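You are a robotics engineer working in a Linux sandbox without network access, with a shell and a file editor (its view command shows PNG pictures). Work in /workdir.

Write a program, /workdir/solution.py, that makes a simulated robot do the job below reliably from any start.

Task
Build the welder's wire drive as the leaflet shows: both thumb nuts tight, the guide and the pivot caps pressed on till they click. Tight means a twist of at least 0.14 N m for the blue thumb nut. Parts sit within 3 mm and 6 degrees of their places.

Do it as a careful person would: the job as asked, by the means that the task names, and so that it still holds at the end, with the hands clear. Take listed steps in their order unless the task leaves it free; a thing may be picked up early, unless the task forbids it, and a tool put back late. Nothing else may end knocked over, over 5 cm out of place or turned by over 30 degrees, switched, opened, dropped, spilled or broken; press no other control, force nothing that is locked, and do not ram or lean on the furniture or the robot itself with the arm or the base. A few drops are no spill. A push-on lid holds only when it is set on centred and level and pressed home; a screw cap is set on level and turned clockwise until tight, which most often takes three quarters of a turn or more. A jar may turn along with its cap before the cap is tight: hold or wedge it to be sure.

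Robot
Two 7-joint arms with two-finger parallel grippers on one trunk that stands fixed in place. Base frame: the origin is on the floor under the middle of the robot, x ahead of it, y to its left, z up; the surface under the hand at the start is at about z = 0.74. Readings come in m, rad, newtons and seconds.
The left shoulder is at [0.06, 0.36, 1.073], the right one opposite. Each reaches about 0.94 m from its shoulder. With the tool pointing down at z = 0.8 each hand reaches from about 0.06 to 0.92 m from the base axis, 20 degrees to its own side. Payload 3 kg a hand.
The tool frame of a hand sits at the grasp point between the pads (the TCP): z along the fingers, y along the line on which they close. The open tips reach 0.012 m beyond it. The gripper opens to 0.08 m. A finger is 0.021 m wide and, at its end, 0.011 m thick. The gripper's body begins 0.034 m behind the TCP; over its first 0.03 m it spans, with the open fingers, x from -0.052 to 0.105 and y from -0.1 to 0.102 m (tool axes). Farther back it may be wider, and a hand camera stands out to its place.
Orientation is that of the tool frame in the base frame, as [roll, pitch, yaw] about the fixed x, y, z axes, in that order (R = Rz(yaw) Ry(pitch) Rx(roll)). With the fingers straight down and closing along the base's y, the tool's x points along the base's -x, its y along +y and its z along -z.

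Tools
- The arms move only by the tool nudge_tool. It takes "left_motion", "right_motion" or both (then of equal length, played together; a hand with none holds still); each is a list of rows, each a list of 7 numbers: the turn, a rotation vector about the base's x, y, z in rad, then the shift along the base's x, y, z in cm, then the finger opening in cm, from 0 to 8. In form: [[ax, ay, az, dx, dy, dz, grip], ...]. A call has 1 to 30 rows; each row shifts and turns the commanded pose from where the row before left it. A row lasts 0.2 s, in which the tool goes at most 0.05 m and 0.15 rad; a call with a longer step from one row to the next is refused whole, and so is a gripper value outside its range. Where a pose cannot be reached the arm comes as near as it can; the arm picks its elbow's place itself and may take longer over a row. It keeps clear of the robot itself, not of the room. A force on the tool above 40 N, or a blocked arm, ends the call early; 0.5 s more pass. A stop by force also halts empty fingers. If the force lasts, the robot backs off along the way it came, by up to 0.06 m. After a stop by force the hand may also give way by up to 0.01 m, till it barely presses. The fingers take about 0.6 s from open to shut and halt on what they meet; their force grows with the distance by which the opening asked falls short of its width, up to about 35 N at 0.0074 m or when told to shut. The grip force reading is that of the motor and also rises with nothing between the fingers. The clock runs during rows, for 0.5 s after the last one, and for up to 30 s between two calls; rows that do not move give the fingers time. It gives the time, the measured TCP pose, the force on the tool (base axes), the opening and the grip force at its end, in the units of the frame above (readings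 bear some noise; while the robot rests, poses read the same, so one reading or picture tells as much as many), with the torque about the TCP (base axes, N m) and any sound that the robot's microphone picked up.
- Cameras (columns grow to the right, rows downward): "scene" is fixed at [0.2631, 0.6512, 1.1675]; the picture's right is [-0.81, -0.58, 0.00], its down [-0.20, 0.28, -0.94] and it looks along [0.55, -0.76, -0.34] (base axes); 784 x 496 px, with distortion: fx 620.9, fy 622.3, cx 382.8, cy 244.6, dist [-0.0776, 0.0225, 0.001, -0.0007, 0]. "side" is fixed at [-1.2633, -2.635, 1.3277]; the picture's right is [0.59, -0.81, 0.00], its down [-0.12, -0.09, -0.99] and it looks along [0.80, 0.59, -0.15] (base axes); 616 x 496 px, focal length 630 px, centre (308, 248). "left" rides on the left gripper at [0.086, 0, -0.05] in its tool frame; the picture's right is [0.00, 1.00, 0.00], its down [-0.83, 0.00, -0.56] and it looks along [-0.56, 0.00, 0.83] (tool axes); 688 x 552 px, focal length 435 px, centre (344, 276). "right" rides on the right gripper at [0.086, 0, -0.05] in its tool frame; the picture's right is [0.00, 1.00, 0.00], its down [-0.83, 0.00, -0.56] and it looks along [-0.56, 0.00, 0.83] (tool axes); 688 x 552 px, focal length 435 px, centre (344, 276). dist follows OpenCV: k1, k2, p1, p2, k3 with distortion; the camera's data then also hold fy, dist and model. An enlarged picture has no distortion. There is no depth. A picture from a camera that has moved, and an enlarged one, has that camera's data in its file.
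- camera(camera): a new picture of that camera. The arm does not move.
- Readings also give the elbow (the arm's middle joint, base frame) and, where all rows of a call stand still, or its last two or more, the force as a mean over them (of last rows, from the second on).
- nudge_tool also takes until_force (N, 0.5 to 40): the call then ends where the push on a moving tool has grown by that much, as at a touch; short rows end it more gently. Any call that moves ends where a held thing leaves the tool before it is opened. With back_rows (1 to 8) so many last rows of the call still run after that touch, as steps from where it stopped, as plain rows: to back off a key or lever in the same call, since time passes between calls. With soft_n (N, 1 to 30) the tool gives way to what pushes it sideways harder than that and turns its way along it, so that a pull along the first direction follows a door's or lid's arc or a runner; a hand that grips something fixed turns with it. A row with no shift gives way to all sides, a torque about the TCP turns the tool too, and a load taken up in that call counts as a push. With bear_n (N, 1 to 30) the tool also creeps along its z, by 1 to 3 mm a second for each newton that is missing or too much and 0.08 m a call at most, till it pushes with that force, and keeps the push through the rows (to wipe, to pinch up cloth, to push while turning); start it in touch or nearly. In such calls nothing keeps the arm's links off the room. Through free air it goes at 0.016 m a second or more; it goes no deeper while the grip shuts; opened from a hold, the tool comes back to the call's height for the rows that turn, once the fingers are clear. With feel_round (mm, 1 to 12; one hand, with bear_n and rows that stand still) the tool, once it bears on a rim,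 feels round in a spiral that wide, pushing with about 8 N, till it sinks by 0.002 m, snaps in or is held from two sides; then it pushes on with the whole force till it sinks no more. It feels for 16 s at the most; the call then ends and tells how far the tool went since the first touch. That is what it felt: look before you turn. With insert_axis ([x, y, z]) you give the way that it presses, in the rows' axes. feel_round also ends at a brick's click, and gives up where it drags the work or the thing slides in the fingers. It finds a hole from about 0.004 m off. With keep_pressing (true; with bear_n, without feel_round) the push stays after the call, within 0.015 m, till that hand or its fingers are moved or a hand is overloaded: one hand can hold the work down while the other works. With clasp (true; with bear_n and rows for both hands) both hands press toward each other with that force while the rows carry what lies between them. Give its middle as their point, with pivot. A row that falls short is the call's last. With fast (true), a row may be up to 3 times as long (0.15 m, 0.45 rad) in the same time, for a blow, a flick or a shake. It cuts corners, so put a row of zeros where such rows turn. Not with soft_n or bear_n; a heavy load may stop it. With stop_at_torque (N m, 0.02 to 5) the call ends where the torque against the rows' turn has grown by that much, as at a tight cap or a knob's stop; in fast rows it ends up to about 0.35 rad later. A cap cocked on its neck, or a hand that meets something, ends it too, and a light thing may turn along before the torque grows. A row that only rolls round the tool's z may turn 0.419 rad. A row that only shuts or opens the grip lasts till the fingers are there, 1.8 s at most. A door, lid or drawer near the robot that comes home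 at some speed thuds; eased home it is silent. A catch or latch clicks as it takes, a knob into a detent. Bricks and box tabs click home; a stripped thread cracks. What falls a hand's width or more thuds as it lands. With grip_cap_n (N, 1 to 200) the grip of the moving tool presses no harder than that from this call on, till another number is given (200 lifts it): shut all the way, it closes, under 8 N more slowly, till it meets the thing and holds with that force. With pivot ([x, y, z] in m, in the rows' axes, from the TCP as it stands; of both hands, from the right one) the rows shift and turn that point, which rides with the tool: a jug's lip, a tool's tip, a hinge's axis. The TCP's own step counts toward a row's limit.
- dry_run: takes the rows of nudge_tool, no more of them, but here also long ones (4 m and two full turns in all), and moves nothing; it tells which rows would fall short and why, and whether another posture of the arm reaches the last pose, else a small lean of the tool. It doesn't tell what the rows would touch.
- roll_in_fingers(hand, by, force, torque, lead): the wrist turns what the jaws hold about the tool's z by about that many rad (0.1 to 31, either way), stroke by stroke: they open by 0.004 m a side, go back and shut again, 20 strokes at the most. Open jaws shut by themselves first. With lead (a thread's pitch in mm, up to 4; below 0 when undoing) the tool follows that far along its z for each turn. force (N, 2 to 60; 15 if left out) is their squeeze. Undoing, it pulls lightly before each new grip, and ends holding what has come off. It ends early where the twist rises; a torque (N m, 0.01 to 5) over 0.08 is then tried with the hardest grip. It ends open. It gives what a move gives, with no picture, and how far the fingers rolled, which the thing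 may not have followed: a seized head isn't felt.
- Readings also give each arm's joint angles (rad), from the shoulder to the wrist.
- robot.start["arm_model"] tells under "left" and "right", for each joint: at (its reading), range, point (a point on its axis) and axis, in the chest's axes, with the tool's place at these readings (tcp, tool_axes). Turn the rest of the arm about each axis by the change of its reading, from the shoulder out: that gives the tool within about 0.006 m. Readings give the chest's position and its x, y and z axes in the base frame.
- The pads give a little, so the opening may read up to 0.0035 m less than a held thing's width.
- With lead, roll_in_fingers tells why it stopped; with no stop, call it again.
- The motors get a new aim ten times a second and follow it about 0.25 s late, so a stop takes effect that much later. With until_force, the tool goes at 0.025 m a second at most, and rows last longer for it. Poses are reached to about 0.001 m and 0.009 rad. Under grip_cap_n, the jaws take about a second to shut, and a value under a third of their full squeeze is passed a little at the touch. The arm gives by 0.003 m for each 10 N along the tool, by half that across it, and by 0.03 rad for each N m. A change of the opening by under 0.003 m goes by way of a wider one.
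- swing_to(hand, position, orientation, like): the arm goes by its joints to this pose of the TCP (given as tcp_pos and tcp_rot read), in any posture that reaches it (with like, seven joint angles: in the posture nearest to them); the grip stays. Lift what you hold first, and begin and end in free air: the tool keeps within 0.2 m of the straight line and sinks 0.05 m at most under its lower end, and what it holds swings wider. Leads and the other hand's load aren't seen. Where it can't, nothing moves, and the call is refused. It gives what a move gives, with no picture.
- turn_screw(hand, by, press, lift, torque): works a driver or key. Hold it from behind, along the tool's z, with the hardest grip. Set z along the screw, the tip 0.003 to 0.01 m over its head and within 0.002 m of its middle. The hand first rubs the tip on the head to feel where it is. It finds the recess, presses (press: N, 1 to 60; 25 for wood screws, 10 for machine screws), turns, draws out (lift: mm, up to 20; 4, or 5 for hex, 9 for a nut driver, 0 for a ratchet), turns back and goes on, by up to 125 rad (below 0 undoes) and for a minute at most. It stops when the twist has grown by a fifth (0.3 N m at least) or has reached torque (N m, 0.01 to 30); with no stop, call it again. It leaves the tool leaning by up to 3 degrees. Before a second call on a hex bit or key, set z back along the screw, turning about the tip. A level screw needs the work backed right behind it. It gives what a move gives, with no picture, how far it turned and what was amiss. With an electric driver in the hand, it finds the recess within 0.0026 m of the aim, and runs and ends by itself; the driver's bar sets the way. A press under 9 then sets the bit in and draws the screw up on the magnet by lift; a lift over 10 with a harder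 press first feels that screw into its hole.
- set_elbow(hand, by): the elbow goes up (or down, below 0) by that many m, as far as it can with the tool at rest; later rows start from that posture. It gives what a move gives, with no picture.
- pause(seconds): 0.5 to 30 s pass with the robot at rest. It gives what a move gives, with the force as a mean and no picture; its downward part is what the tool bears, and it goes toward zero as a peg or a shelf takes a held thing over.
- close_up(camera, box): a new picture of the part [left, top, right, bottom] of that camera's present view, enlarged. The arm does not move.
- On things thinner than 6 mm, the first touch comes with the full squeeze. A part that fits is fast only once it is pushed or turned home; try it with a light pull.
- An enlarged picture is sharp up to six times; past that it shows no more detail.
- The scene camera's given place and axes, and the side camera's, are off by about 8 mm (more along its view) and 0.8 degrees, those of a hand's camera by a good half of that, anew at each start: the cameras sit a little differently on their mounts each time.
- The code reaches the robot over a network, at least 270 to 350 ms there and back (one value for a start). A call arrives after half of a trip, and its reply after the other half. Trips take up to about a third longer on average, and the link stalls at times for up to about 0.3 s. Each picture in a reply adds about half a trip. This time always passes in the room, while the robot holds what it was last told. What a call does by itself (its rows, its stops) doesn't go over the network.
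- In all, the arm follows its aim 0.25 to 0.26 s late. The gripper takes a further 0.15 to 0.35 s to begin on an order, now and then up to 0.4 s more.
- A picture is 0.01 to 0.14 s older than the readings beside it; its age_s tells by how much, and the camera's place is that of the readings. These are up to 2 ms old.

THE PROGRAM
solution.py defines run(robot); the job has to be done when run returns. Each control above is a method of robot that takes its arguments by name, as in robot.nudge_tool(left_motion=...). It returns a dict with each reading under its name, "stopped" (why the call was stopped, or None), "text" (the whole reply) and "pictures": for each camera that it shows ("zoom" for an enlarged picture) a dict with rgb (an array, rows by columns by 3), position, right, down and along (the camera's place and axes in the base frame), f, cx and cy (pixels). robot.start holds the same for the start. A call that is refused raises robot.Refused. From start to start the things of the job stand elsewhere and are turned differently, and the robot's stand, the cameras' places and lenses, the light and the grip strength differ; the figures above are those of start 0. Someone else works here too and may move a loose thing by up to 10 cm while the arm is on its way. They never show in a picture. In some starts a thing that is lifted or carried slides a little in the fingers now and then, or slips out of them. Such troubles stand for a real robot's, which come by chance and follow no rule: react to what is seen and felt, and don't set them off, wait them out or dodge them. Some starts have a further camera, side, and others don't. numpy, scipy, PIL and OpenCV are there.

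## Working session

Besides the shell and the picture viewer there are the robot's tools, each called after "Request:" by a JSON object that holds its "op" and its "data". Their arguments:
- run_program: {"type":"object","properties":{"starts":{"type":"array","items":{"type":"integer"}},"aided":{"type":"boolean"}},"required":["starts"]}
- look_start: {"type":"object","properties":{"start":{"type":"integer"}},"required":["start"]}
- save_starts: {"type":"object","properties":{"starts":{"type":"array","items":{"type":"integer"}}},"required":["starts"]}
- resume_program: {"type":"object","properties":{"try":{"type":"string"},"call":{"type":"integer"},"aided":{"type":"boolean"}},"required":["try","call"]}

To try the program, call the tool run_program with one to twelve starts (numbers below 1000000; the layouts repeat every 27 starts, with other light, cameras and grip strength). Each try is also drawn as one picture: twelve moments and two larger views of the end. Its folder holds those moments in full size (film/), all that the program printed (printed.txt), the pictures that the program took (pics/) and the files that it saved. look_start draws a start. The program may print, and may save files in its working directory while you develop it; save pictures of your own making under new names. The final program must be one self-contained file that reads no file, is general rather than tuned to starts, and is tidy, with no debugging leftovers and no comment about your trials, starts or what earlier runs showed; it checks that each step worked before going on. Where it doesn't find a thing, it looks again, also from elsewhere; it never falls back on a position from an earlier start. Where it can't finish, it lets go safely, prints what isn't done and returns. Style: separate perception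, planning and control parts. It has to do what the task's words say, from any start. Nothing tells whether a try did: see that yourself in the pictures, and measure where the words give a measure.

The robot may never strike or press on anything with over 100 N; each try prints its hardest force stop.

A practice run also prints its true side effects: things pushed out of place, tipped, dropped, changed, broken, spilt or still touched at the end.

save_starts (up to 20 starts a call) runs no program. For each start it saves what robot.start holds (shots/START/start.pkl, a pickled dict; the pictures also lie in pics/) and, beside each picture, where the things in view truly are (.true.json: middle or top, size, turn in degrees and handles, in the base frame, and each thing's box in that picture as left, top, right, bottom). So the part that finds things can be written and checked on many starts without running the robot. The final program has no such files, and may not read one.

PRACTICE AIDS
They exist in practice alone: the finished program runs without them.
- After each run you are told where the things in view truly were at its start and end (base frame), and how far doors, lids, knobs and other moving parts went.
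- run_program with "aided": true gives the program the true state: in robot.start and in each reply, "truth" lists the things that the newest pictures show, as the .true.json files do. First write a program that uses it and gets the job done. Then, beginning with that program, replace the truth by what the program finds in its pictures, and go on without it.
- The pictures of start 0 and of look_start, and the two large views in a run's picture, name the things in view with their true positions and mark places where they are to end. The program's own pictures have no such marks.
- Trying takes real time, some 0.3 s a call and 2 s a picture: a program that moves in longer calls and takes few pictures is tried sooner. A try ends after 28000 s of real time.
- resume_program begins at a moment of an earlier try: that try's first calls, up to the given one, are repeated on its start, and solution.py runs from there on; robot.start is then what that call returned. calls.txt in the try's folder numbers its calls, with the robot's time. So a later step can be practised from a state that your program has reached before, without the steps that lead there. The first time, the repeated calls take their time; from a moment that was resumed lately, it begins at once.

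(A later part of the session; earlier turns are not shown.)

```bash
cd /workdir && cat src/c_plan.py src/d_control.py
```

```text
# ======================================================================================
# Planning
# ======================================================================================

REACH_MARGIN = 7 * MM
LEAST_CLEARANCE, GOOD_CLEARANCE = 1.2 * MM, 5 * MM
LEANS = np.array([0, -4, 4, -8, 8, -12, 12, -16, 16, -20, 20, -24, -28, -32, -36, -40]) * DEG
STAGING_COST = 1.6
LONGEST_PULL = 35 * MM
CARRY_MARGIN = 13 * MM
STEEPEST_LEAN, TIPPING_ROOM = -60 * DEG, 20 * MM
TIPPING_YAWS = {"left": np.array([-120, -100, -140]) * DEG, "right": np.array([120, 100, 140]) * DEG}


def bearing(side, point):
    offset = point - SHOULDER[side]
    return np.arctan2(offset[1], offset[0])


def yaw_limits(side, point):
    return bearing(side, point) + np.array(YAW_RANGE[side]) + [0.25, -0.25]


def reach_to_spare(side, pose):
    """By how much the arm is short of its full stretch in this pose."""
    along = pose.axes[:, 2]
    flange = pose.pos - WRIST_TO_TCP * along - SHOULDER[side]
    axial = flange @ along
    return ARM_LENGTH - np.hypot(axial, norm(flange - axial * along) - WRIST_OFFSET)


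def within_reach(side, pose, margin):
    """The pose, drawn toward the shoulder as far as the arm needs."""
    inward = rot_z(bearing(side, pose.pos))[:, 0] * -1
    for _ in range(3):
        pose = pose.shifted(inward * max(0.0, margin - reach_to_spare(side, pose)))
    return pose


def viewpoint(side, point, distance, turn, lean):
    """A pose in which the hand's camera looks at the point; `turn` counts from the arm's bearing."""
    pose = ToolPose(np.zeros(3), np.clip(bearing(side, point) + turn, *yaw_limits(side, point)), lean)
    return within_reach(side, pose.shifted(point - pose.axes @ (CAMERA_AT + distance * CAMERA_ALONG)), 0.02)


def park_pose(side):
    return ToolPose(SHOULDER[side] + [0.42, np.sign(SHOULDER[side][1]) * 0.05, -0.09])


def can_work(side, pose):
    """Whether the arm reaches this pose, and stays clear of the other one at rest."""
    other = park_pose("right" if side == "left" else "left").pos
    hand = np.array([pose.pos, pose.pos - WRIST_TO_TCP * pose.axes[:, 2]])
    return reach_to_spare(side, pose) > REACH_MARGIN and norm((hand - other) * LEVEL).min() > 0.24


@cache
def hand_bars(opening):
    """The fingers and the gripper's body as bars along the closing line, which is always level:
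    rows of (x, y, z, half length) in the tool frame."""
    fingers = [(x, sign * (opening + thickness) / 2, z, thickness / 2) for z, thickness in FINGER_PROFILE
               for x in np.linspace(-FINGER_HALF_WIDTH, FINGER_HALF_WIDTH, 5) for sign in (-1, 1)]
    body = [(x, 0, z, half) for half, corners in BODY_PROFILES for start, end in zip(corners, corners[1:])
            for x, z in np.linspace(start, end, int(norm(np.subtract(end, start)) / (7 * MM)) + 2)]
    return np.array(fingers + body)


def bars_beside(pose, bars, obstacles):
    """The level gap between each bar of a hand and each cylinder, and the bars' middles."""
    middles = pose.pos + bars[:, :3] @ pose.axes.T
    across, along, _ = np.abs(pose.local(middles)[:, None] - pose.local(obstacles[:, :3])).transpose(2, 0, 1)
    return np.hypot(across, np.maximum(along - bars[:, 3:], 0.0)) - obstacles[:, 3], middles


def clearance(pose, bars, obstacles):
    """The least gap between a hand and upright cylinders that it comes down on from above.
    Heights are known better than places, so a gap in height counts for more."""
    beside, middles = bars_beside(pose, bars, obstacles)
    return np.maximum(beside, 2.5 * (middles[:, 2:] - obstacles[:, 2])).min(initial=1.0)


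def bars_ahead(pose, bars):
    """How far ahead of the robot each bar of a hand reaches."""
    return pose.pos[0] + bars[:, :3] @ pose.axes[0] + bars[:, 3] * abs(pose.axes[0, 1])


def grip_pose(part_pose, grip, yaw, lean):
    """The hand's pose that holds the part this way. A leaning finger has its lowest corner at
    the grip's height, near the part's middle."""
    pose = ToolPose(part_pose.place(grip.middle + (grip.tips + FINGER_HALF_WIDTH * abs(np.sin(lean))) * UP), yaw, lean)
    return pose.shifted(rot_z(yaw)[:, 0] * 7 * MM * np.sin(lean) - TIP * pose.axes[:, 2])


def grip_options(side, bench, obstacles, part_pose, grip, lean):
    """The free and reachable poses of a hand on a part at this pose, each with a cost that grows as it
    comes near obstacles, out beyond the far edge of the work, or close to a pose that has failed."""
    low, high = yaw_limits(side, part_pose.pos)
    step, phase = (10 * DEG, 0.0) if grip.angle is None else (np.pi, part_pose.yaw + grip.angle + grip.askew)
    hand, far_edge = hand_bars(grip.opening), bench.far_edge
    near = obstacles[(norm(obstacles[:, :2] - part_pose.pos[:2]) < 0.15 + obstacles[:, 3])
                     & (obstacles[:, 2] > part_pose.pos[2] + 0.5 * MM)]
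    options = []
    for yaw in phase + step * np.arange(np.ceil((low - phase) / step), np.floor((high - phase) / step) + 1):
        pose = grip_pose(part_pose, grip, yaw, lean)
        if can_work(side, pose) and (gap := clearance(pose, hand, near)) > LEAST_CLEARANCE:
            options.append((pose, max(0.0, GOOD_CLEARANCE - gap) / (2 * MM) + 3 * bench.failures_at(pose)
                            + max(0.0, bars_ahead(pose, hand).max() - far_edge) / (40 * MM)))
    return options


@dataclass
class Transfer:
    """How a hand takes a part from one pose to another, which may be its seat. A fallen part that
    is tipped up on the way has no target pose."""
    cost: float
    part: Part
    side: str
    grip: Grip
    pick: ToolPose
    place: ToolPose
    target: Pose | None
    to_seat: bool


def plan_transfer(side, bench, part, source, target, exact, limit=np.inf):
    """The best way, cheaper than the limit, for a hand to take the part from the source pose to the
    target; or None. Only grips that don't turn the part are `exact` enough for a seat."""
    kind, obstacles, best = part.kind, bench.obstacles(but=part), None
    released = target.raised(SEATED if exact and kind is GEAR else 0.0)  # the hand just clears the tall pins
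    for lean, (rank, grip) in product(LEANS, enumerate(kind.grips)):
        base = abs(lean) / (8 * DEG) * ({ROLL: 1.6, NUT: 2.5}.get(kind, 1) if exact else 1)
        base += 2 * (rank > 0) + abs(grip.askew) / (15 * DEG)
        if base > limit or (exact and grip.askew):
            continue
        picks = grip_options(side, bench, obstacles, source, grip, lean)
        places = grip_options(side, bench, obstacles, released, replace(grip, askew=0.0), lean) if picks else []
        for (pick_pose, pick_cost), (place, place_cost) in product(picks, places):
            turn = place.yaw - pick_pose.yaw
            if not kind.period or abs(wrap(source.yaw + grip.askew + turn - target.yaw, kind.period)) < DEG:
                cost = base + pick_cost + place_cost + 0.1 * abs(turn) + style_cost(side, kind, target, place)
                if cost < limit:
                    best, limit = Transfer(cost, part, side, grip, pick_pose, place, target, exact), cost
    return best


def style_cost(side, kind, target, place):
    """An arm is best held with its roller under the camera, and a nut with the wrist wound back."""
    if kind is ARM:
        return 0.5 * (1 + np.cos(place.yaw - target.yaw))
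    if kind is NUT:
        return 0.3 * (yaw_limits(side, target.pos)[1] - place.yaw)
    return 0.1 * abs(place.yaw - bearing(side, target.pos))


def free_spots(bench, part, count=8):
    """Level places with room for the part and a hand, the best for both arms first."""
    spots = bench.spots(12 * MM, 0.0)
    spots = spots[spots[:, 2] < bench.plate.pos[2] - MM]
    obstacles = bench.obstacles(but=part)
    gaps = norm(spots[:, None, :2] - obstacles[:, :2]) - obstacles[:, 3]
    room = np.where(obstacles[:, 2] > spots[:, None, 2] + MM, gaps, 1.0).min(axis=1)
    to_edge, size = bench.to_board_edge(spots), part.kind.radius
    stretch = sum(np.maximum(0.0, norm(spots[:, :2] - shoulder[:2]) - 0.77) for shoulder in SHOULDER.values())
    merit = np.minimum(room - size, 22 * MM) + 0.3 * np.minimum(to_edge - size, 15 * MM) - 0.6 * stretch
    merit -= 6 * MM * (spots[:, 2] < bench.board.pos[2] - MM)
    merit[(room < size + 4 * MM) | (to_edge < size + 2 * MM)] = -np.inf
    chosen = []
    while len(chosen) < count and merit.max() > -np.inf:
        chosen.append(spots[merit.argmax()])
        merit[norm(spots - chosen[-1]) < 25 * MM] = -np.inf
    return chosen


def poses_at(spot, kind):
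    yaws = np.arange(0, max(kind.period, 1e-3), 30 * DEG)
    return [Pose(spot - rot_z(yaw) @ kind.middle, yaw) for yaw in yaws]


def tipping_picks(bench, kind, source, obstacles):
    """The ways to take a fallen part, as (side, grip, pose, cost). A hand that has to turn it
    comes with its camera toward the part's top."""
    turn_up = kind.fall.turn_up
    leans = np.array([20, 10, 0] if turn_up else [20, 10, 0, -10, -20, -30]) * DEG
    for side, (rank, grip), lean in product(SHOULDER, enumerate(kind.grips), leans):
        for pose, cost in grip_options(side, bench, obstacles, source, grip, lean):
            if not turn_up or (np.cos(pose.yaw - source.yaw) < -0.5 and lean - turn_up >= STEEPEST_LEAN):
                too_steep = max(0.0, LEANS.min() - lean + turn_up)
                yield side, grip, pose, cost + rank + abs(lean) / (16 * DEG) + too_steep / (8 * DEG)


def plan_tipping(bench, part, source, limit):
    """The best way, cheaper than the limit, to tip a fallen part up: a hand takes it from the source
    pose and leans over backward at a free spot."""
    kind, obstacles = part.kind, bench.obstacles(but=part)
    picks = sorted(tipping_picks(bench, kind, source, obstacles), key=lambda way: way[3])
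    balls, spots, best = placed_bulk(kind.bulk, source), free_spots(bench, part) if picks else [], None
    for (side, grip, pick_pose, pick_cost), (rank, spot) in product(picks, enumerate(spots)):
        held, hand = (balls[:, :3] - balls[:, 3:] * UP - pick_pose.pos) @ pick_pose.axes, hand_bars(grip.opening)
        for turn in TIPPING_YAWS[side] if pick_cost + 0.1 * rank < limit else ():
            place = ToolPose(spot, bearing(side, spot) + turn, pick_pose.lean - kind.fall.turn_up)
            centres = held @ place.axes.T
            place = place.shifted(-np.r_[centres[:, :2].mean(axis=0), (centres[:, 2] - balls[:, 3]).min()])
            poses = (place, replace(place.raised(TIPPING_ROOM), lean=pick_pose.lean))
            gap = min(clearance(pose, hand, np.r_[obstacles, [[*spot[:2], bench.table_z, 1.0]]]) for pose in poses)
            cost = pick_cost + 0.1 * rank + 0.1 * abs(place.yaw - pick_pose.yaw)
            cost += max(0.0, 2 * GOOD_CLEARANCE - gap) / (4 * MM)
            if cost < limit and gap > GOOD_CLEARANCE and all(can_work(side, pose) for pose in poses):
                best, limit = Transfer(cost, part, side, grip, pick_pose, place, None, False), cost
    return best


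def plan_next_move(builder, bench, seat, parts):
    """The next transfer that brings one of the parts toward this seat: the builder's own to the seat,
    one that tips a fallen part up, or one to a spot that suits these better. None if there is no way."""
    def plan_onward(part, source, limit):
        if part.kind.fall:
            return plan_tipping(bench, part, source, limit)
        return plan_transfer(builder, bench, part, source, seat.on(bench.plate), True, limit)

    best, least = None, np.inf
    for part in parts:
        best = plan_onward(part, part.pose, least) or best
        least = best.cost if best else least
    for part in parts if least > STAGING_COST else ():
        for rank, spot in enumerate(free_spots(bench, part)):
            for pose in poses_at(spot, part.kind) if rank < 3 or best is None else ():
                cost = STAGING_COST + 0.2 * rank
                onward = plan_onward(part, pose, least - cost)
                for side in SHOULDER if onward else ():
                    limit = (least - cost - onward.cost) / 0.4
                    if staging := plan_transfer(side, bench, part, part.pose, pose, False, limit):
                        best, least = staging, cost + onward.cost + 0.4 * staging.cost
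    return best


def plan_route(bench, kind, start, goal):
    """Where a carried part had best turn its way, so that it passes over few things and edges."""
    things = np.concatenate([placed_bulk(PLATE_BULK, bench.plate), *(part.bulk for part in bench.loose)])

    def risk(one, other):
        points = np.linspace(one, other, 24)
        gaps = (norm(points[:, None, :2] - things[:, :2]) - things[:, 3]).min(axis=1)
        over = np.clip(1 - (np.stack([gaps, bench.to_board_edge(points)]) - kind.radius) / (15 * MM), 0, 1)
        return norm((other - one)[:2]) * (1 + [4, 2] @ over).mean()

    return min([(start + goal) / 2, *bench.spots(25 * MM, 30 * MM)], key=lambda via: risk(start, via) + risk(via, goal))


def passing_height(bench, hold, pose):
    """The least height at which a hand and its part pass over what stands near this pose.
    Behind the work, where the leaflet stands, they keep higher."""
    part, hand, obstacles = hold.part_at(pose), hand_bars(hold.grip.width), bench.obstacles()
    bulk = placed_bulk(hold.kind.bulk, part)
    beside, middles = bars_beside(pose, hand, obstacles)
    gaps = np.r_[beside, norm(bulk[:, None, :2] - obstacles[:, :2]) - bulk[:, 3:] - obstacles[:, 3]]
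    ahead = np.r_[bars_ahead(pose, hand), bulk[:, 0]]
    floor = np.maximum(bench.board.pos[2], bench.table_z + 1.5 * np.minimum(ahead - bench.far_edge, 0.1))
    tops = np.maximum(((gaps < CARRY_MARGIN) * obstacles[:, 2]).max(axis=1), floor)
    return pose.pos[2] + (tops - np.r_[middles[:, 2], np.full(len(bulk), part.pos[2])]).max() + CARRY_MARGIN


def plan_carry(side, bench, hold, start, goal):
    """A hand's poses from over one pose to over another. They keep the part low, so that its fall is
    short if it slips."""
    ends = [hold.part_at(pose).place(hold.kind.middle) for pose in (start, goal)]
    via = plan_route(bench, hold.kind, *ends)
    lengths = np.cumsum([0, norm((via - ends[0])[:2]), norm((ends[1] - via)[:2])]) + [0, MM, 2 * MM]
    count = int(np.ceil(max(lengths[-1] / (20 * MM), abs(goal.yaw - start.yaw) / TURN_STEP)))
    poses = []
    for share in np.linspace(0, 1, 2 * count + 1):
        pose = start.blend(goal, share)
        middle = [np.interp(share * lengths[-1], lengths, values) for values in zip(ends[0], via, ends[1])]
        onto_route = (middle - hold.part_at(pose).place(hold.kind.middle)) * LEVEL
        poses.append(within_reach(side, pose.shifted(onto_route), 2 * MM))
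    heights = maximum_filter1d([passing_height(bench, hold, pose) for pose in poses], 5)
    return [pose.raised(height - pose.pos[2]) for pose, height in zip(poses[::2], heights[::2])]


def plan_pull(side, bench):
    """The hand's pose on a shaft, and the shift that brings all seats within the reach of an
    upright hand; None if they are already, or if the plate can't be drawn nearer."""
    plate = bench.plate
    upright = [grip_pose(seat.on(plate), seat.kind.grips[0], 0, 0) for seat in SEATS]
    lack = REACH_MARGIN - min(reach_to_spare(side, pose) for pose in upright)
    shift = -min(lack + 8 * MM, LONGEST_PULL) * rot_z(bearing(side, plate.pos))[:, 0]
    others = np.concatenate([placed_bulk(BOARD_BULK, bench.board), *(part.bulk for part in bench.loose)])
    if lack < 0 or gap_between(placed_bulk(PLATE_BULK, Pose(plate.pos + shift, plate.yaw)), others) < 10 * MM:
        return None
    options = [(cost + abs(lean) / (8 * DEG) + abs(np.cos(pose.yaw - bearing(side, plate.pos))), pose)
               for seat, lean in product(SEATS[:2], LEANS[:7])
               for pose, cost in grip_options(side, bench, bench.obstacles(), seat.on(plate), SHAFT_GRIP, lean)]
    return (min(options, key=lambda option: option[0])[1], shift) if options else None


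def turning_range(side, axis, grip, lean, obstacles):
    """The widest span of yaws (high, low) through which a hand can turn a part on this axis."""
    hand, spans = hand_bars(grip.opening), [[]]
    for yaw in np.arange(*yaw_limits(side, axis.pos)[::-1], -5 * DEG):
        pose = grip_pose(axis, grip, yaw, lean)
        if can_work(side, pose) and clearance(pose, hand, obstacles) > LEAST_CLEARANCE:
            spans[-1].append(yaw)
        else:
            spans.append([])
    span = max(spans, key=len) or [0.0]
    return span[0], span[-1]


# ======================================================================================
# Control
# ======================================================================================

STILL = [(np.zeros(3), np.zeros(3))]


class Setback(Exception):
    """A step went wrong in a way that a new look and a new try may mend."""


class Hand:
    """One arm with its gripper and camera."""

    def __init__(self, robot, side):
        self.robot, self.side = robot, side
        self.mount, self.bias = np.zeros(6), np.zeros(3)
        self.reply = robot.start
        self.hold = self.last_seen = self.last_sound = self.popped_at = None
        self.opening_asked = FULL_OPEN
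        self.aim_pos, self.aim_axes = self.pos, self.axes

    # ---- readings

    def reading(self, name):
        return self.reply[f"{self.side}_{name}"]

    @property
    def pos(self):
        return self.reading("tcp_pos") + self.bias

    @property
    def axes(self):
        return Rotation.from_euler("xyz", self.reading("tcp_rot")).as_matrix()

    @property
    def opening(self):
        return self.reading("opening")

    @property
    def pose(self):
        axes, middle = self.axes, yaw_limits(self.side, self.pos).mean()
        return ToolPose(self.pos, middle + wrap(np.arctan2(-axes[0, 1], axes[1, 1]) - middle), np.arcsin(-axes[2, 0]))

    @property
    def clicked(self):
        return self.last_sound in ("snap", "click")

    def holds(self, grip):
        return -4 * MM < self.opening - grip.width < 2 * MM

    def listen(self, reply):
        """Notes the last sound of a catch, and where the hand was when a part that it doesn't hold popped off."""
        heard = " ".join(line for line in reply["text"].splitlines() if line.startswith("heard"))
        for sound in re.findall("snap|click|pop", heard):
            self.last_sound = sound
            if sound == "pop" and not (self.hold and self.hold.kind in SNAPPING):
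                self.popped_at = self.pos

    # ---- moves

    def play(self, rows, **options):
        """Runs rows of (turn, shift), keeps track of the arm's aim, and gives the reason of a stop."""
        motion = [np.r_[turn, 100 * shift, 100 * self.opening_asked].tolist() for turn, shift in rows]
        try:
            self.reply = self.robot.nudge_tool(**{f"{self.side}_motion": motion}, **options)
        except self.robot.Refused as refusal:
            raise Setback(f"a move of the {self.side} hand was refused: {refusal}") from refusal
        self.listen(self.reply)
        for turn, shift in rows:
            self.aim_pos = self.aim_pos + shift
            self.aim_axes = Rotation.from_rotvec(turn).as_matrix() @ self.aim_axes
        lag = Rotation.from_matrix(self.axes @ self.aim_axes.T).as_rotvec()
        note("play", self, options, (self.pos - self.aim_pos) / MM)
        yielded = self.reply["stopped"] or {"bear_n", "soft_n"} & set(options) or norm(self.pos - self.aim_pos) > 8 * MM
        self.aim_pos = self.aim_pos + (1.0 if yielded else 0.3) * (self.pos - self.aim_pos)
        self.aim_axes = Rotation.from_rotvec((1.0 if yielded else 0.5) * lag).as_matrix() @ self.aim_axes
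        return self.reply["stopped"]

    def run_rows(self, rows, **options):
        for first in range(0, len(rows), 30):
            if self.play(rows[first:first + 30], **options):
                return self.reply["stopped"]
        return None

    def rows_through(self, legs):
        """Rows through the legs of a path, each a (pose, longest step)."""
        rows, start = [], replace(self.pose, pos=self.aim_pos)
        pos, axes = self.aim_pos, self.aim_axes
        for goal, step in legs:
            turn = np.hypot(goal.yaw - start.yaw, goal.lean - start.lean)
            count = int(max(np.ceil(norm(goal.pos - start.pos) / step), np.ceil(turn / TURN_STEP - 1e-6)))
            for k in range(1, count + 1):
                pose = within_reach(self.side, start.blend(goal, k / count), 2 * MM)
                spin, shift = Rotation.from_matrix(pose.axes @ axes.T).as_rotvec(), pose.pos - pos
                pieces = int(max(norm(spin) / LONGEST_TURN, norm(shift) / LONGEST_SHIFT)) + 1
                rows += [(spin / pieces, shift / pieces)] * pieces
                pos, axes = pose.pos, pose.axes
            start = goal
        return rows

    def follow(self, legs, settle=0, **options):
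        """Goes along a path; gives the reason if it was stopped on the way."""
        return self.run_rows(self.rows_through(legs) + STILL * settle, **options)

    def go_along(self, legs):
        """Goes through free air and comes to rest."""
        stop = self.follow(legs, settle=2)
        if stop:
            raise Setback(f"the {self.side} hand was stopped on its way: {stop}")

    def travel(self, goal, height, opening=None):
        """Rises to the height, goes across and comes down to the goal."""
        legs = [(goal.at_least(height), 38 * MM)] + [(goal, 38 * MM)] * int(goal.pos[2] < height)
        if self.pose.lean < LEANS.min() - DEG:
            legs.insert(0, (replace(self.pose.at_least(height), lean=0.0), 20 * MM))
        if self.pos[2] < height - 8 * MM:
            legs.insert(0, (self.pose.at_least(height), 20 * MM))
        if opening is not None:
            self.opening_asked = opening
        self.go_along(legs)

    def lower(self, goal, force, slow):
        """Comes straight down on the goal, the last stretch slowly; tells whether it met something."""
        line = goal.at_least(self.aim_pos[2] - 2 * MM)
        return bool(self.follow([(line, 5 * MM), (goal.raised(min(slow, line.pos[2] - goal.pos[2])), 5 * MM),
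                                 (goal, 1.6 * MM)], until_force=force))

    def work_down(self, goal, swing, force):
        """Presses on toward the goal, while it turns to and fro by this angle."""
        heights = np.arange(self.aim_pos[2] - goal.pos[2], 0, -1.6 * MM)[1:]
        legs = [(replace(goal.raised(height), yaw=goal.yaw + swing * (-1) ** k), 2 * MM)
                for k, height in enumerate(heights)]
        self.follow([*legs, (goal, 2 * MM)], until_force=force)

    def lift(self, height, force):
        """Goes straight up, gently; tells whether something held it back."""
        return bool(self.follow([(replace(self.pose, pos=self.aim_pos + height * UP), 4 * MM)], until_force=force))

    def twist(self, angle, lead, settle=0, **options):
        """Turns about the vertical and rises by the lead for each turn; gives the reason of a stop."""
        upright = abs(self.pose.lean) < 2 * DEG
        count = int(np.ceil(abs(angle) / (ROLL_STEP if upright else TURN_STEP)))
        rows = [(angle / count * (-self.axes[:, 2] if upright else UP), angle / count * lead / (2 * np.pi) * UP)]
        return self.run_rows(rows * count + STILL * settle, **options)

    def set_opening(self, opening):
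        self.opening_asked = opening
        self.play(STILL)

    def ease_off(self):
        """Takes the push off what the hand bears on, so that it won't sink when it lets go."""
        push = self.reading("contact_force")[2]
        if push > 2:
            self.play([(np.zeros(3), ARM_GIVE * push * UP)])

    # ---- pictures

    def developed(self, reply, name):
        """The view in a reply. The camera's place in it also corrects the readings of the hand's place."""
        self.listen(reply)
        picture = reply["pictures"][name]
        change = picture["position"] - self.axes @ CAMERA_AT - self.pos
        self.bias, self.aim_pos = self.bias + change, self.aim_pos + change
        return View(picture, self.mount)

    def look(self):
        return self.developed(self.robot.camera(camera=self.side), self.side)

    def zoom(self, point, radius):
        """An enlarged picture of a ball round this point."""
        whole = self.robot.start["pictures"][self.side]
        size = np.array(whole["rgb"].shape[1::-1])
        camera = np.column_stack([[0, 1, 0], np.cross(CAMERA_ALONG, [0, 1, 0]), CAMERA_ALONG])
        q = (self.axes.T @ (point - self.pos) - CAMERA_AT) @ camera - self.mount[:3]
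        middle = np.array([whole["cx"], whole["cy"]]) + whole["f"] * q[:2] / q[2]
        part = size * np.clip(2 * whole["f"] * radius * norm(q) / q[2] ** 2 / size[1], 1 / 6, 0.95)
        corner = np.clip(middle - part / 2, 0, size - part)
        box = [int(round(v)) for v in (*corner, *(corner + part))]
        return self.developed(self.robot.close_up(camera=self.side, box=box), "zoom")

    def zoom_on(self, kind, pose, margin):
        return self.zoom(pose.place(kind.middle + 0.8 * kind.height * UP), kind.radius + margin)
```

```bash
cd /workdir && sed -n 1,300p src/e_job.py
```

```text
# ======================================================================================
# The job
# ======================================================================================

# Viewpoints as (distance, turn from the arm's bearing, lean).
PLATE_VIEWS = ((0.28, 0, 0), (0.21, 80, 0), (0.24, -50, 0), (0.20, -115, -10), (0.27, -180, -30), (0.22, -180, -5))
BOARD_VIEWS = ((0.34, 0, -12), (0.23, -70, 0), (0.23, 85, 0), (0.26, 175, -25))
EXAMINING_VIEWS = ((70, 0), (0, -28), (-70, 0))
SEARCH_POINTS = ((0.72, 0.26), (0.72, 0.08), (0.72, 0.42), (0.62, 0.2), (0.82, 0.2))
FARTHEST_PART = 0.92
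NUT_TORQUE = 0.2
MESHING_SWING = 11 * DEG
MOST_TRIES = 14


class Job:
    def __init__(self, robot):
        self.robot = robot
        self.hands = {side: Hand(robot, side) for side in SHOULDER}
        self.builder = self.helper = self.at_work = self.bench = None

    @property
    def travel_z(self):
        return (self.bench.plate.pos[2] if self.bench else TABLE_Z + PLATE_HEIGHT) + 96 * MM

    def hands_nearest(self, point):
        return sorted(self.hands.values(), key=lambda hand: norm(SHOULDER[hand.side] - point))

    def go(self, hand, pose, opening=None):
        """Takes a hand over a pose, once the other one is out of its way."""
        for other in self.hands.values():
            if other is not hand and norm(other.pos - park_pose(other.side).pos) > 0.03:
                other.travel(park_pose(other.side), self.travel_z)
        self.at_work = hand
        hand.travel(pose.at_least(self.travel_z), self.travel_z, opening)

    def view_of(self, hand, point, distance, turn, lean):
        self.go(hand, viewpoint(hand.side, point, distance, turn * DEG, lean * DEG))
        return hand.look()

    def views_round(self, sides):
        """Pictures of the table from one place after another."""
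        for x, y in SEARCH_POINTS:
            for side in sides:
                point = np.array([x, y * np.sign(SHOULDER[side][1]), TABLE_Z])
                yield self.view_of(self.hands[side], point, 0.38, 0, -10)

    def first_views(self, sides):
        for side in sides:
            yield View(self.robot.start["pictures"][side], self.hands[side].mount)
        yield from self.views_round(sides)

    # ---- finding things

    def survey_plate(self):
        """Finds the plate, and calibrates the camera of the hand that is nearer to it."""
        z = TABLE_Z + PLATE_HEIGHT
        for view in self.first_views(("left", "right")):
            plate, _ = find_plate(view, z, [], 9 * MM)
            if plate is None:
                continue
            self.builder, self.helper = self.hands_nearest(plate.pos)
            sightings = []
            for place in PLATE_VIEWS:
                view = self.view_of(self.builder, plate.pos, *place)
                seen, screws = find_plate(view, z, [], 12 * MM)
                if seen and norm(seen.pos - plate.pos) > 25 * MM:
                    plate, sightings = seen, []
                sightings += [(view.picture, screws)] * bool(seen)
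            if len(sightings) >= 4:
                mount, plate, residual = calibrate_on_plate(sightings, plate)
                note("calibrated", mount[:3] / MM, mount[3:] / DEG, plate.pos / MM, plate.yaw / DEG, residual)
                if residual < 0.6:
                    self.builder.mount, self.bench = mount, Bench(plate)
                    return
        raise Setback("the drive plate wasn't found")

    def survey_board(self):
        """Finds the board with its parts, and calibrates the helper's camera on them."""
        z, bench = self.bench.table_z + BOARD_HEIGHT, self.bench
        for view in self.first_views((self.helper.side, self.builder.side)):
            board, _ = find_board(view, z)
            for _ in range(3 if board else 0):
                view = self.view_of(self.helper, board.pos, *BOARD_VIEWS[0])
                bench.board, whole = find_board(view, z)
                board = bench.board or board
                if whole:
                    parts = find_parts(view, grid_round(board.pos, 0.17, 1.2 * MM), bench.unfitted())
                    views = [view] + [self.view_of(self.helper, board.pos, *place) for place in BOARD_VIEWS[1:]]
                    mount, residual = calibrate_on_parts([view.picture for view in views], parts)
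                    note("calibrated", mount[:3] / MM, mount[3:] / DEG, len(parts), residual)
                    if residual < 0.8:
                        self.helper.mount = mount
                        for view in views[::3]:
                            self.take_stock(View(view.picture, mount), untouched=True)
                        return
        raise Setback("the parts board wasn't found")

    def take_stock(self, view, untouched=False):
        """Brings the list of loose parts up to date with what this picture shows. A part that turns
        up off the board, or may have fallen over, is looked at from close by."""
        bench = self.bench
        board, whole = find_board(view, bench.board.pos[2])
        if whole and (untouched or norm(board.pos - bench.board.pos) > 15 * MM):
            bench.board = board
        places = bench.on_surface(grid_round(bench.corners().mean(axis=0), 0.48, 1.2 * MM))
        distance = np.minimum(*(norm(places[:, :2] - shoulder[:2]) for shoulder in SHOULDER.values()))
        places = places[(distance < FARTHEST_PART) & (places[:, 0] < bench.far_edge + 50 * MM)]
        fitted = [Part(seat.kind, seat.on(bench.plate)) for seat in bench.fitted]
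        seen = find_parts(view, places, bench.unfitted(), fitted)
        unseen = [known for known in bench.loose if not any(known.is_at(part) for part in seen)]
        for part in seen:
            may_lie = not untouched and any(kind.standing is part.kind for kind in FALLEN)
            if not bench.knows(part) and (may_lie or abs(part.pose.pos[2] - bench.board.pos[2]) > MM):
                part = self.examine(part)
            if part:
                bench.enter(part, unseen)
        fallen = [kind for kind in FALLEN if kind.standing in bench.missing() and not untouched]
        for part in find_parts(view, places[view.shows_well(places)], fallen, fitted + bench.loose):
            if part.kind.standing in bench.missing() and (part := self.examine(part)):
                bench.enter(part, [])
        note("stock", bench)

    def examine(self, part):
        """The part as it shows from close by and from three sides, or None if it is none."""
        middle, views = part.pose.place(part.kind.middle), []
        hand = self.hands_nearest(middle)[0]
        for turn, lean in EXAMINING_VIEWS:
            self.go(hand, viewpoint(hand.side, middle, 0.2, turn * DEG, lean * DEG))
            views.append(hand.zoom_on(part.kind, part.pose, 28 * MM))
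        return identify(views, [kind for kind in LOOKS if kind.standing is part.kind.standing], middle)

    def search_parts(self):
        """Looks for the missing parts: first where a hand was last at work, then all over the table."""
        bench, hand = self.bench, self.at_work
        spot = bench.on_surface(hand.pos)
        views = chain((self.view_of(hand, spot, 0.27, turn, 0) for turn in (0, 80)),
                      (self.view_of(self.helper, bench.board.pos, 0.38, *place[1:]) for place in BOARD_VIEWS[:2]),
                      (self.view_of(self.builder, bench.plate.pos, 0.32, *place[1:]) for place in PLATE_VIEWS[:4]),
                      self.views_round([self.builder.side]), self.views_round([self.helper.side]))
        for view in views:
            self.take_stock(view)
            if not bench.missing():
                return

    def measure_plate(self, view):
        """Takes the plate's pose from its screws in this picture; tells whether that could be done."""
        bench = self.bench
        plate, screws = find_plate(view, bench.plate.pos[2], bench.fitted, 1.5 * MM, bench.plate)
        if not plate or (plate_shift(plate, bench.plate) > 6 * MM and len(screws) < 3):
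            return False
        note("plate", (plate.pos - bench.plate.pos) / MM, wrap(plate.yaw - bench.plate.yaw) / DEG)
        bench.plate = plate
        return True

    def follow_plate(self):
        """Measures the plate again from where the builder is, or else from elsewhere."""
        hand, middle = self.builder, self.bench.plate.pos
        views = chain([hand.look()], (self.view_of(hand, middle, far + 0.04, *place) for far, *place in PLATE_VIEWS),
                      self.views_round([hand.side]))
        if not any(self.measure_plate(view) for view in views):
            raise Setback("the drive plate isn't where it was")

    def look_for(self, hand, part, strictness):
        """The part's pose as the hand over it sees it; a setback if it has moved."""
        kind, known = part.kind, part.pose
        seen = locate(hand.zoom_on(kind, known, 16 * MM), kind, lookalikes(kind, known), 12 * MM, strictness=strictness)
        if seen and norm(seen.pos - known.pos) < 4 * MM and abs(seen.yaw - known.yaw) < 6 * DEG:
            return seen
        self.bench.loose.remove(part)
        if seen and self.bench.is_on_pin(part):
            self.bench.loose.append(Part(kind, seen))
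        raise Setback(f"the {kind.name} isn't where it was")

    # ---- taking and setting down

    def take(self, plan):
        """Grips a part as planned, after a look from above and another from close by."""
        hand, part, grip = self.hands[plan.side], plan.part, plan.grip
        self.go(hand, plan.pick, grip.opening)
        seen = self.look_for(hand, part, 0.9)
        goal = grip_pose(seen, grip, plan.pick.yaw + seen.yaw - part.pose.yaw, plan.pick.lean)
        part.pose = seen
        self.bench.failed_picks.append(goal)
        if hand.lower(goal.raised(GUIDE.height + 10 * MM - grip.tips), force=5, slow=0):
            self.bench.loose.remove(part)
            raise Setback(f"the hand met something over the {part.kind.name}")
        if not part.kind.fall:
            self.look_for(hand, part, 0.5)
        self.bench.loose.remove(part)
        if hand.lower(goal, force=5, slow=0) and hand.pos[2] > goal.pos[2] + 3 * MM:
            raise Setback(f"the fingers met something beside the {part.kind.name}")
        hand.set_opening(0.0)
        if not hand.holds(grip):
            hand.set_opening(grip.opening)
            raise Setback(f"the {part.kind.name} wasn't gripped well")
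        self.bench.failed_picks.pop()
        view = hand.zoom_on(part.kind, seen, 10 * MM)
        hand.hold, hand.last_seen, hand.last_sound = Hold.of(part, grip, hand.pose), (view, hand.pose), None
        note("hold", hand.hold.within.pos / MM, hand.hold.within.yaw / DEG)

    def check_hold(self, hand):
        """Looks at the held part again, and allows for how far it has slid in the fingers."""
        hold = hand.hold
        if not hand.holds(hold.grip):
            raise Setback(f"the {hold.kind.name} has left the fingers")
        view = hand.zoom_on(hold.kind, hold.part_at(hand.pose), 10 * MM)
        sunk, pitch, match = slide_in_hand(hold, *hand.last_seen, view)
        note("slide", sunk / MM, pitch / DEG, match)
        if abs(sunk) > 0.6 * MM:
            hold.within, hand.last_seen = hold.within.raised(-sunk), (view, hand.pose)
        if match < 0.25 or abs(pitch) > 5 * DEG:
            raise Setback(f"the {hold.kind.name} has turned in the fingers")

    def carry(self, hand, goal):
        """Brings the held part over the place where the hand is to set it down."""
        path = plan_carry(hand.side, self.bench, hand.hold, hand.pose, goal)
        note("path", [int(pose.pos[2] / MM) for pose in path])
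        hand.go_along([(path[0], 15 * MM)] + [(pose, 25 * MM) for pose in path[1:]])

    def let_go(self, hand):
        hand.ease_off()
        hand.set_opening(replace(hand.hold.grip, askew=0.0).opening)
        hand.hold = None
        hand.travel(hand.pose.at_least(self.travel_z), self.travel_z)

    def set_down(self, hand, goal):
        """Lowers the held part till it stands, and lets go of it."""
        hold = hand.hold
        hand.lower(goal.raised(-3 * MM), force=3, slow=12 * MM)
        part = Part(hold.kind, hold.part_at(hand.pose))
        note("set down", (hand.pos - goal.pos) / MM)
        if not self.bench.is_on_pin(part):
            part.pose.pos = self.bench.on_surface(part.pose.pos)
        self.bench.loose.append(part)
        self.let_go(hand)

    def stage(self, plan):
        """Sets a part down where the builder can take it better."""
        hand = self.hands[plan.side]
        self.take(plan)
        self.carry(hand, hand.hold.tool_at(plan.target, plan.place.yaw))
        self.check_hold(hand)
        self.set_down(hand, hand.hold.tool_at(plan.target, plan.place.yaw))

    def tip_up(self, plan):
        """Tips a fallen part back toward its foot and lets go of it; the next look shows how it stands."""
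        hand, over = self.hands[plan.side], plan.place.raised(TIPPING_ROOM)
        self.take(plan)
        self.carry(hand, replace(over, lean=plan.pick.lean))
        hand.go_along([(replace(over, lean=plan.pick.lean), 15 * MM), (over, 15 * MM)])
        hand.lower(plan.place.raised(-5 * MM), force=2.5, slow=15 * MM)
        note("tipped", (hand.pos - plan.place.pos) / MM, hand.pose.lean / DEG)
        self.let_go(hand)

    def empty_hands(self):
        """Puts what a hand still holds back where it was taken from."""
        for hand in self.hands.values():
            if hand.hold and hand.opening > 6 * MM:
                rise = passing_height(self.bench, hand.hold, hand.pose) - hand.pos[2]
                if rise > 5 * MM and hand.lift(rise, force=10):
                    self.bench.loose.append(Part(hand.hold.kind, hand.hold.part_at(hand.pose)))
                    self.let_go(hand)
                else:
                    self.carry(hand, hand.hold.taken_at)
                    self.set_down(hand, hand.hold.taken_at)
            hand.hold = None

    # ---- fitting

    def height(self, seat):
        """How far the held part is over its seat."""
        return self.builder.hold.part_at(self.builder.pose).pos[2] - seat.on(self.bench.plate).pos[2]

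    def draw_plate_near(self):
        """Draws the plate by a shaft toward the builder, if some seat is beyond its reach."""
        hand, bench = self.builder, self.bench
        if plan := plan_pull(hand.side, bench):
            self.go(hand, plan[0], SHAFT_GRIP.opening)
            self.follow_plate()
        if plan := plan_pull(hand.side, bench):
            pose, shift = plan
            note("PULL", pose.pos / MM, pose.yaw / DEG, pose.lean / DEG, shift / MM)
            self.go(hand, pose, SHAFT_GRIP.opening)
            if not hand.lower(pose, force=5, slow=0):
                hand.set_opening(0.0)
                if hand.holds(SHAFT_GRIP):
                    hand.follow([(pose.shifted(shift), 3 * MM)], until_force=33)
                    bench.plate = Pose(bench.plate.pos + (hand.pos - pose.pos) * LEVEL, bench.plate.yaw)
                hand.set_opening(SHAFT_GRIP.opening)
            self.go(hand, hand.pose)
            self.follow_plate()

    def aim_at(self, seat, plan):
        """Brings the held part over its seat, as the plate shows from there; gives the hand's yaw."""
        hand, bench = self.builder, self.bench
        self.carry(hand, hand.hold.tool_at(plan.target, plan.place.yaw))
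        view = hand.look()
```

```bash
cd /workdir && sed -n 301,570p src/e_job.py
```

```text
        note("platescore", plate_score(view, bench.plate, bench.fitted))
        in_place = self.measure_plate(view) or is_plate_at(view, bench.plate, bench.fitted)
        if not in_place or norm(seat.on(bench.plate).pos - plan.target.pos) > 8 * MM:
            self.empty_hands()
            self.go(hand, viewpoint(hand.side, bench.plate.pos, 0.32, 0.0, 0.0))
            self.follow_plate()
            raise Setback("the drive plate has moved")
        self.check_hold(hand)
        return hand.hold.tool_at(seat.on(bench.plate), plan.place.yaw).yaw

    def fit(self, seat, plan):
        """Takes a part and fits it. One that sticks on its pin, or has slipped off over it, is let go and looked at."""
        hand = self.builder
        self.take(plan)
        try:
            self.put_on(seat, self.aim_at(seat, plan))
            finished = True
        except Setback:
            if not self.is_left_at(seat):
                raise
            finished = seat.kind not in FASTENED
        self.let_go(hand)
        self.follow_plate()
        self.check_seat(seat, finished)

    def put_on(self, seat, yaw):
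        if seat.kind is NUT:
            self.screw_on(seat, yaw)
        elif seat.kind in SNAPPING:
            self.slide_on(seat, yaw, seat.pin_length - 2.5 * MM)
            self.snap_in(seat)
        else:
            self.slide_on(seat, yaw, SEATED)

    def is_left_at(self, seat):
        hand = self.builder
        if not hand.hold or norm((hand.hold.part_at(hand.pose).pos - seat.on(self.bench.plate).pos) * LEVEL) > 8 * MM:
            return False
        stuck = seat.kind not in FASTENED and self.height(seat) < seat.pin_length - ENGAGED
        return stuck or not hand.holds(hand.hold.grip)

    def seen_on_pin(self, seat):
        """The pose of a part on this seat's pin, as seen from one side after another; None if there is none."""
        hand, target, pose = self.builder, seat.on(self.bench.plate), None
        for turn in (None, 80, -50):
            if turn:
                self.go(hand, viewpoint(hand.side, target.pos, 0.2, turn * DEG, 0.0))
            seen = find_on_pin(hand.zoom_on(seat.kind, target, 15 * MM), seat, self.bench.plate)
            note("SEEN", seat.kind, seen and (seen.pos - target.pos)[2] / MM, seen and (seen.yaw - target.yaw) / DEG)
            pose = seen or pose
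            if seen and is_seated(seen, target):
                break
        return pose

    def check_seat(self, seat, finished):
        """Sees that a part stays on its seat without the hand. One that is only halfway on counts as loose."""
        bench, pose = self.bench, self.seen_on_pin(seat)
        if pose is None:
            raise Setback(f"the {seat} isn't on its pin")
        if not (finished and is_seated(pose, seat.on(bench.plate))):
            bench.loose.append(Part(seat.kind, pose))
            raise Setback(f"the {seat} isn't down on its seat")
        bench.fitted.append(seat)

    def slide_on(self, seat, yaw, deep_enough):
        """Lowers the held part over its pin. It feels for the pin, or turns the part past what it rests on."""
        hand, kind, target, swing = self.builder, seat.kind, seat.on(self.bench.plate), 0.0

        def is_down():
            return self.height(seat) < deep_enough or hand.clicked

        for attempt in range(8):
            goal = hand.hold.tool_at(replace(target, yaw=target.yaw + swing), yaw).raised(-3 * MM)
            hand.lower(goal, force=4, slow=seat.pin_length + 7 * MM)
            if not is_down() and self.height(seat) < seat.pin_length - ENGAGED:
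                note("harder", self.height(seat) / MM)
                hand.work_down(goal, MESHING_SWING * (kind is PINION), force=9)
            if not hand.holds(hand.hold.grip) or (attempt in (1, 4) and not is_down()):
                self.check_hold(hand)
            height = self.height(seat)
            note("height", height / MM, "off", (hand.hold.part_at(hand.pose).pos - seat.on(self.bench.plate).pos)[:2] / MM)
            if is_down():
                return
            if kind is PINION and height < 13 * MM:
                yaw += MESHING_SWING * (-1) ** attempt
                hand.lift(8 * MM, force=15)
            elif kind is ARM and height < 14 * MM:
                on_stop_pin = height < 9.5 * MM
                swing = np.clip(swing + 3 * DEG * np.sign(seat.x) * (1 if on_stop_pin else -1), -6 * DEG, 6 * DEG)
                hand.lift(5 * MM, force=15)
            else:
                hand.play(STILL * 5, bear_n=10, feel_round=3 + attempt // 2, insert_axis=[0, 0, -1])
                note("height", self.height(seat) / MM, "off", (hand.hold.part_at(hand.pose).pos - seat.on(self.bench.plate).pos)[:2] / MM)
                if is_down():
                    return
                if self.height(seat) < height - 2 * MM:
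                    target.pos[:2] = hand.hold.part_at(hand.pose).pos[:2]
                else:
                    hand.lift(6 * MM, force=15)
        raise Setback(f"the {seat} won't go down")

    def snap_in(self, seat):
        """Presses the held part home and opens the fingers. If it pops off as they open, they grip it again."""
        hand = self.builder
        for _ in range(5):
            self.press_home(seat)
            hand.set_opening(hand.hold.grip.opening)
            if hand.last_sound != "pop":
                return
            hand.set_opening(0.0)
        raise Setback(f"the {seat} won't stay on")

    def press_home(self, seat):
        """Presses harder and harder till the part clicks; without a click it has to stand a light pull."""
        hand = self.builder
        for force in (16, 23, 30):
            if not hand.clicked:
                hand.follow([(hand.pose.raised(-self.height(seat) - 16 * MM), 1.6 * MM)], until_force=force)
                note("pressed", self.height(seat) / MM)
        if not hand.clicked and not (self.height(seat) < SEATED and self.stands_a_pull()):
            raise Setback(f"the {seat} won't click")

    def stands_a_pull(self):
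        hand = self.builder
        hand.last_sound = None
        held_back = hand.follow([(hand.pose.raised(5 * MM), 0.3 * MM)], until_force=3)
        return held_back and hand.holds(hand.hold.grip) and hand.last_sound != "pop"

    def screw_on(self, seat, yaw):
        """Turns the held nut down its stud, stroke by stroke, and tightens it."""
        hand, axis = self.builder, seat.on(self.bench.plate)
        grip, lean, thread = hand.hold.grip, hand.hold.taken_at.lean, seat.pin_length
        hand.lower(hand.hold.tool_at(axis, yaw).raised(thread - 5 * MM), force=3, slow=10 * MM)
        note("height", self.height(seat) / MM, "off", (hand.hold.part_at(hand.pose).pos - axis.pos)[:2] / MM)
        high, low = turning_range(hand.side, axis, grip, lean, self.bench.obstacles())
        note("range", high / DEG, low / DEG)
        turned = 0.0
        while turned * THREAD_PITCH / (2 * np.pi) < 1.7 * thread:
            if not hand.holds(grip):
                raise Setback("the thumb nut has left the fingers")
            start = hand.pose
            stopped = hand.twist(low - start.yaw, THREAD_PITCH, stop_at_torque=0.15, bear_n=3)
            turned += max(start.yaw - hand.pose.yaw, 0.3)
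            note("turned", turned / DEG, self.height(seat) / MM, "off", (hand.pos - axis.pos)[:2] / MM)
            if stopped and self.tighten():
                if turned * THREAD_PITCH / (2 * np.pi) > 0.5 * thread:
                    return
                break
            strain = 0.15 * MM * np.array(hand.reading("contact_force"))
            axis.pos[:2] += 0.6 * (hand.hold.part_at(hand.pose).pos + strain - axis.pos)[:2]
            nut = axis.raised(max(0.0, thread - turned * THREAD_PITCH / (2 * np.pi)))
            self.grip_anew(nut, high)
        self.unscrew(turned, high, low)
        raise Setback(f"the {seat} won't screw down")

    def grip_anew(self, nut, yaw):
        """Opens the fingers, swings the hand round the nut to this yaw and grips it again."""
        hand, hold = self.builder, self.builder.hold
        hand.set_opening(hold.grip.opening)
        goal = grip_pose(nut, hold.grip, yaw, hold.taken_at.lean)
        if abs(goal.lean) < 2 * DEG:
            hand.twist(yaw - hand.pose.yaw, 0.0)
        hand.follow([(goal, 5 * MM)])
        hand.set_opening(0.0)
        hold.within = Hold.of(Part(NUT, nut), hold.grip, hand.pose).within

    def tighten(self):
        """Twists the nut on in small steps; tells whether it comes to bear the full torque at rest."""
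        hand, torques = self.builder, []
        for _ in range(30):
            hand.twist(-0.03, THREAD_PITCH, settle=2)
            torques.append(hand.reading("moment")[2])
            note("torque", torques[-1], hand.pose.yaw / DEG)
            if sum(torques[-3:]) / 3 > NUT_TORQUE or torques[-1] > 1.35 * NUT_TORQUE:
                return True
        return False

    def unscrew(self, angle, high, low):
        """Turns a nut that has jammed back off its stud."""
        hand = self.builder
        for _ in range(int(np.ceil(min(angle, 4 * np.pi) / (high - low))) + 1):
            self.grip_anew(hand.hold.part_at(hand.pose), low)
            hand.twist(high - low, THREAD_PITCH, stop_at_torque=0.5)

    # ---- the whole job

    def next_move(self, seat):
        """The next transfer for this seat. A part that has fallen over, or onto the plate, goes first."""
        bench = self.bench
        parts = [part for part in bench.loose if part.kind.standing is seat.kind]
        astray = [part for part in parts if part.kind.fall or part.pose.pos[2] > bench.plate.pos[2] - MM]
        return (plan_next_move(self.builder.side, bench, seat, astray)
                or plan_next_move(self.builder.side, bench, seat, parts))

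    def build(self, seat):
        """Brings a part to its seat; after a setback it looks again and starts anew."""
        for _ in range(MOST_TRIES):
            try:
                self.empty_hands()
                if self.bench.missing():
                    self.search_parts()
                plan = self.next_move(seat)
                note("PLAN", seat.kind, plan)
                if plan is None:
                    break
                if plan.to_seat:
                    return self.fit(seat, plan)
                if plan.target:
                    self.stage(plan)
                else:
                    self.tip_up(plan)
            except Setback as setback:
                note("SETBACK", setback)
                print("Setback:", setback)
        raise Setback(f"no way was found to fit the {seat}")

    def mind_pop(self):
        """A part that was heard to pop off has to be fitted again."""
        hand, bench = self.builder, self.bench
        snapped = [seat for seat in bench.fitted if seat.kind in SNAPPING]
        if hand.popped_at is not None and snapped:
            seat = min(snapped, key=lambda seat: norm(seat.on(bench.plate).pos - hand.popped_at))
            bench.fitted.remove(seat)
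            with suppress(Setback):
                if pose := self.seen_on_pin(seat):
                    bench.loose.append(Part(seat.kind, pose))
        hand.popped_at = None

    def build_all(self):
        for _ in range(len(SEATS) + 3):
            for seat in self.open_seats()[:1]:
                self.build(seat)
                self.mind_pop()

    def open_seats(self):
        return [seat for seat in SEATS if not self.bench or seat not in self.bench.fitted]

    def stand_clear(self):
        """Sets down what is still held, and takes both hands back from the work."""
        with suppress(Setback):
            self.empty_hands()
        for hand in self.hands.values():
            with suppress(Setback):
                if hand.hold:
                    self.set_down(hand, hand.pose.raised(self.bench.table_z - hand.hold.part_at(hand.pose).pos[2]))
                hand.travel(park_pose(hand.side), self.travel_z)


def run(robot):
    job = Job(robot)
    try:
        job.survey_plate()
        job.survey_board()
        job.draw_plate_near()
        job.build_all()
    except Setback as setback:
        print("Stopped:", setback)
    finally:
        job.stand_clear()
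        for seat in job.open_seats():
            print("Not done:", seat)
```

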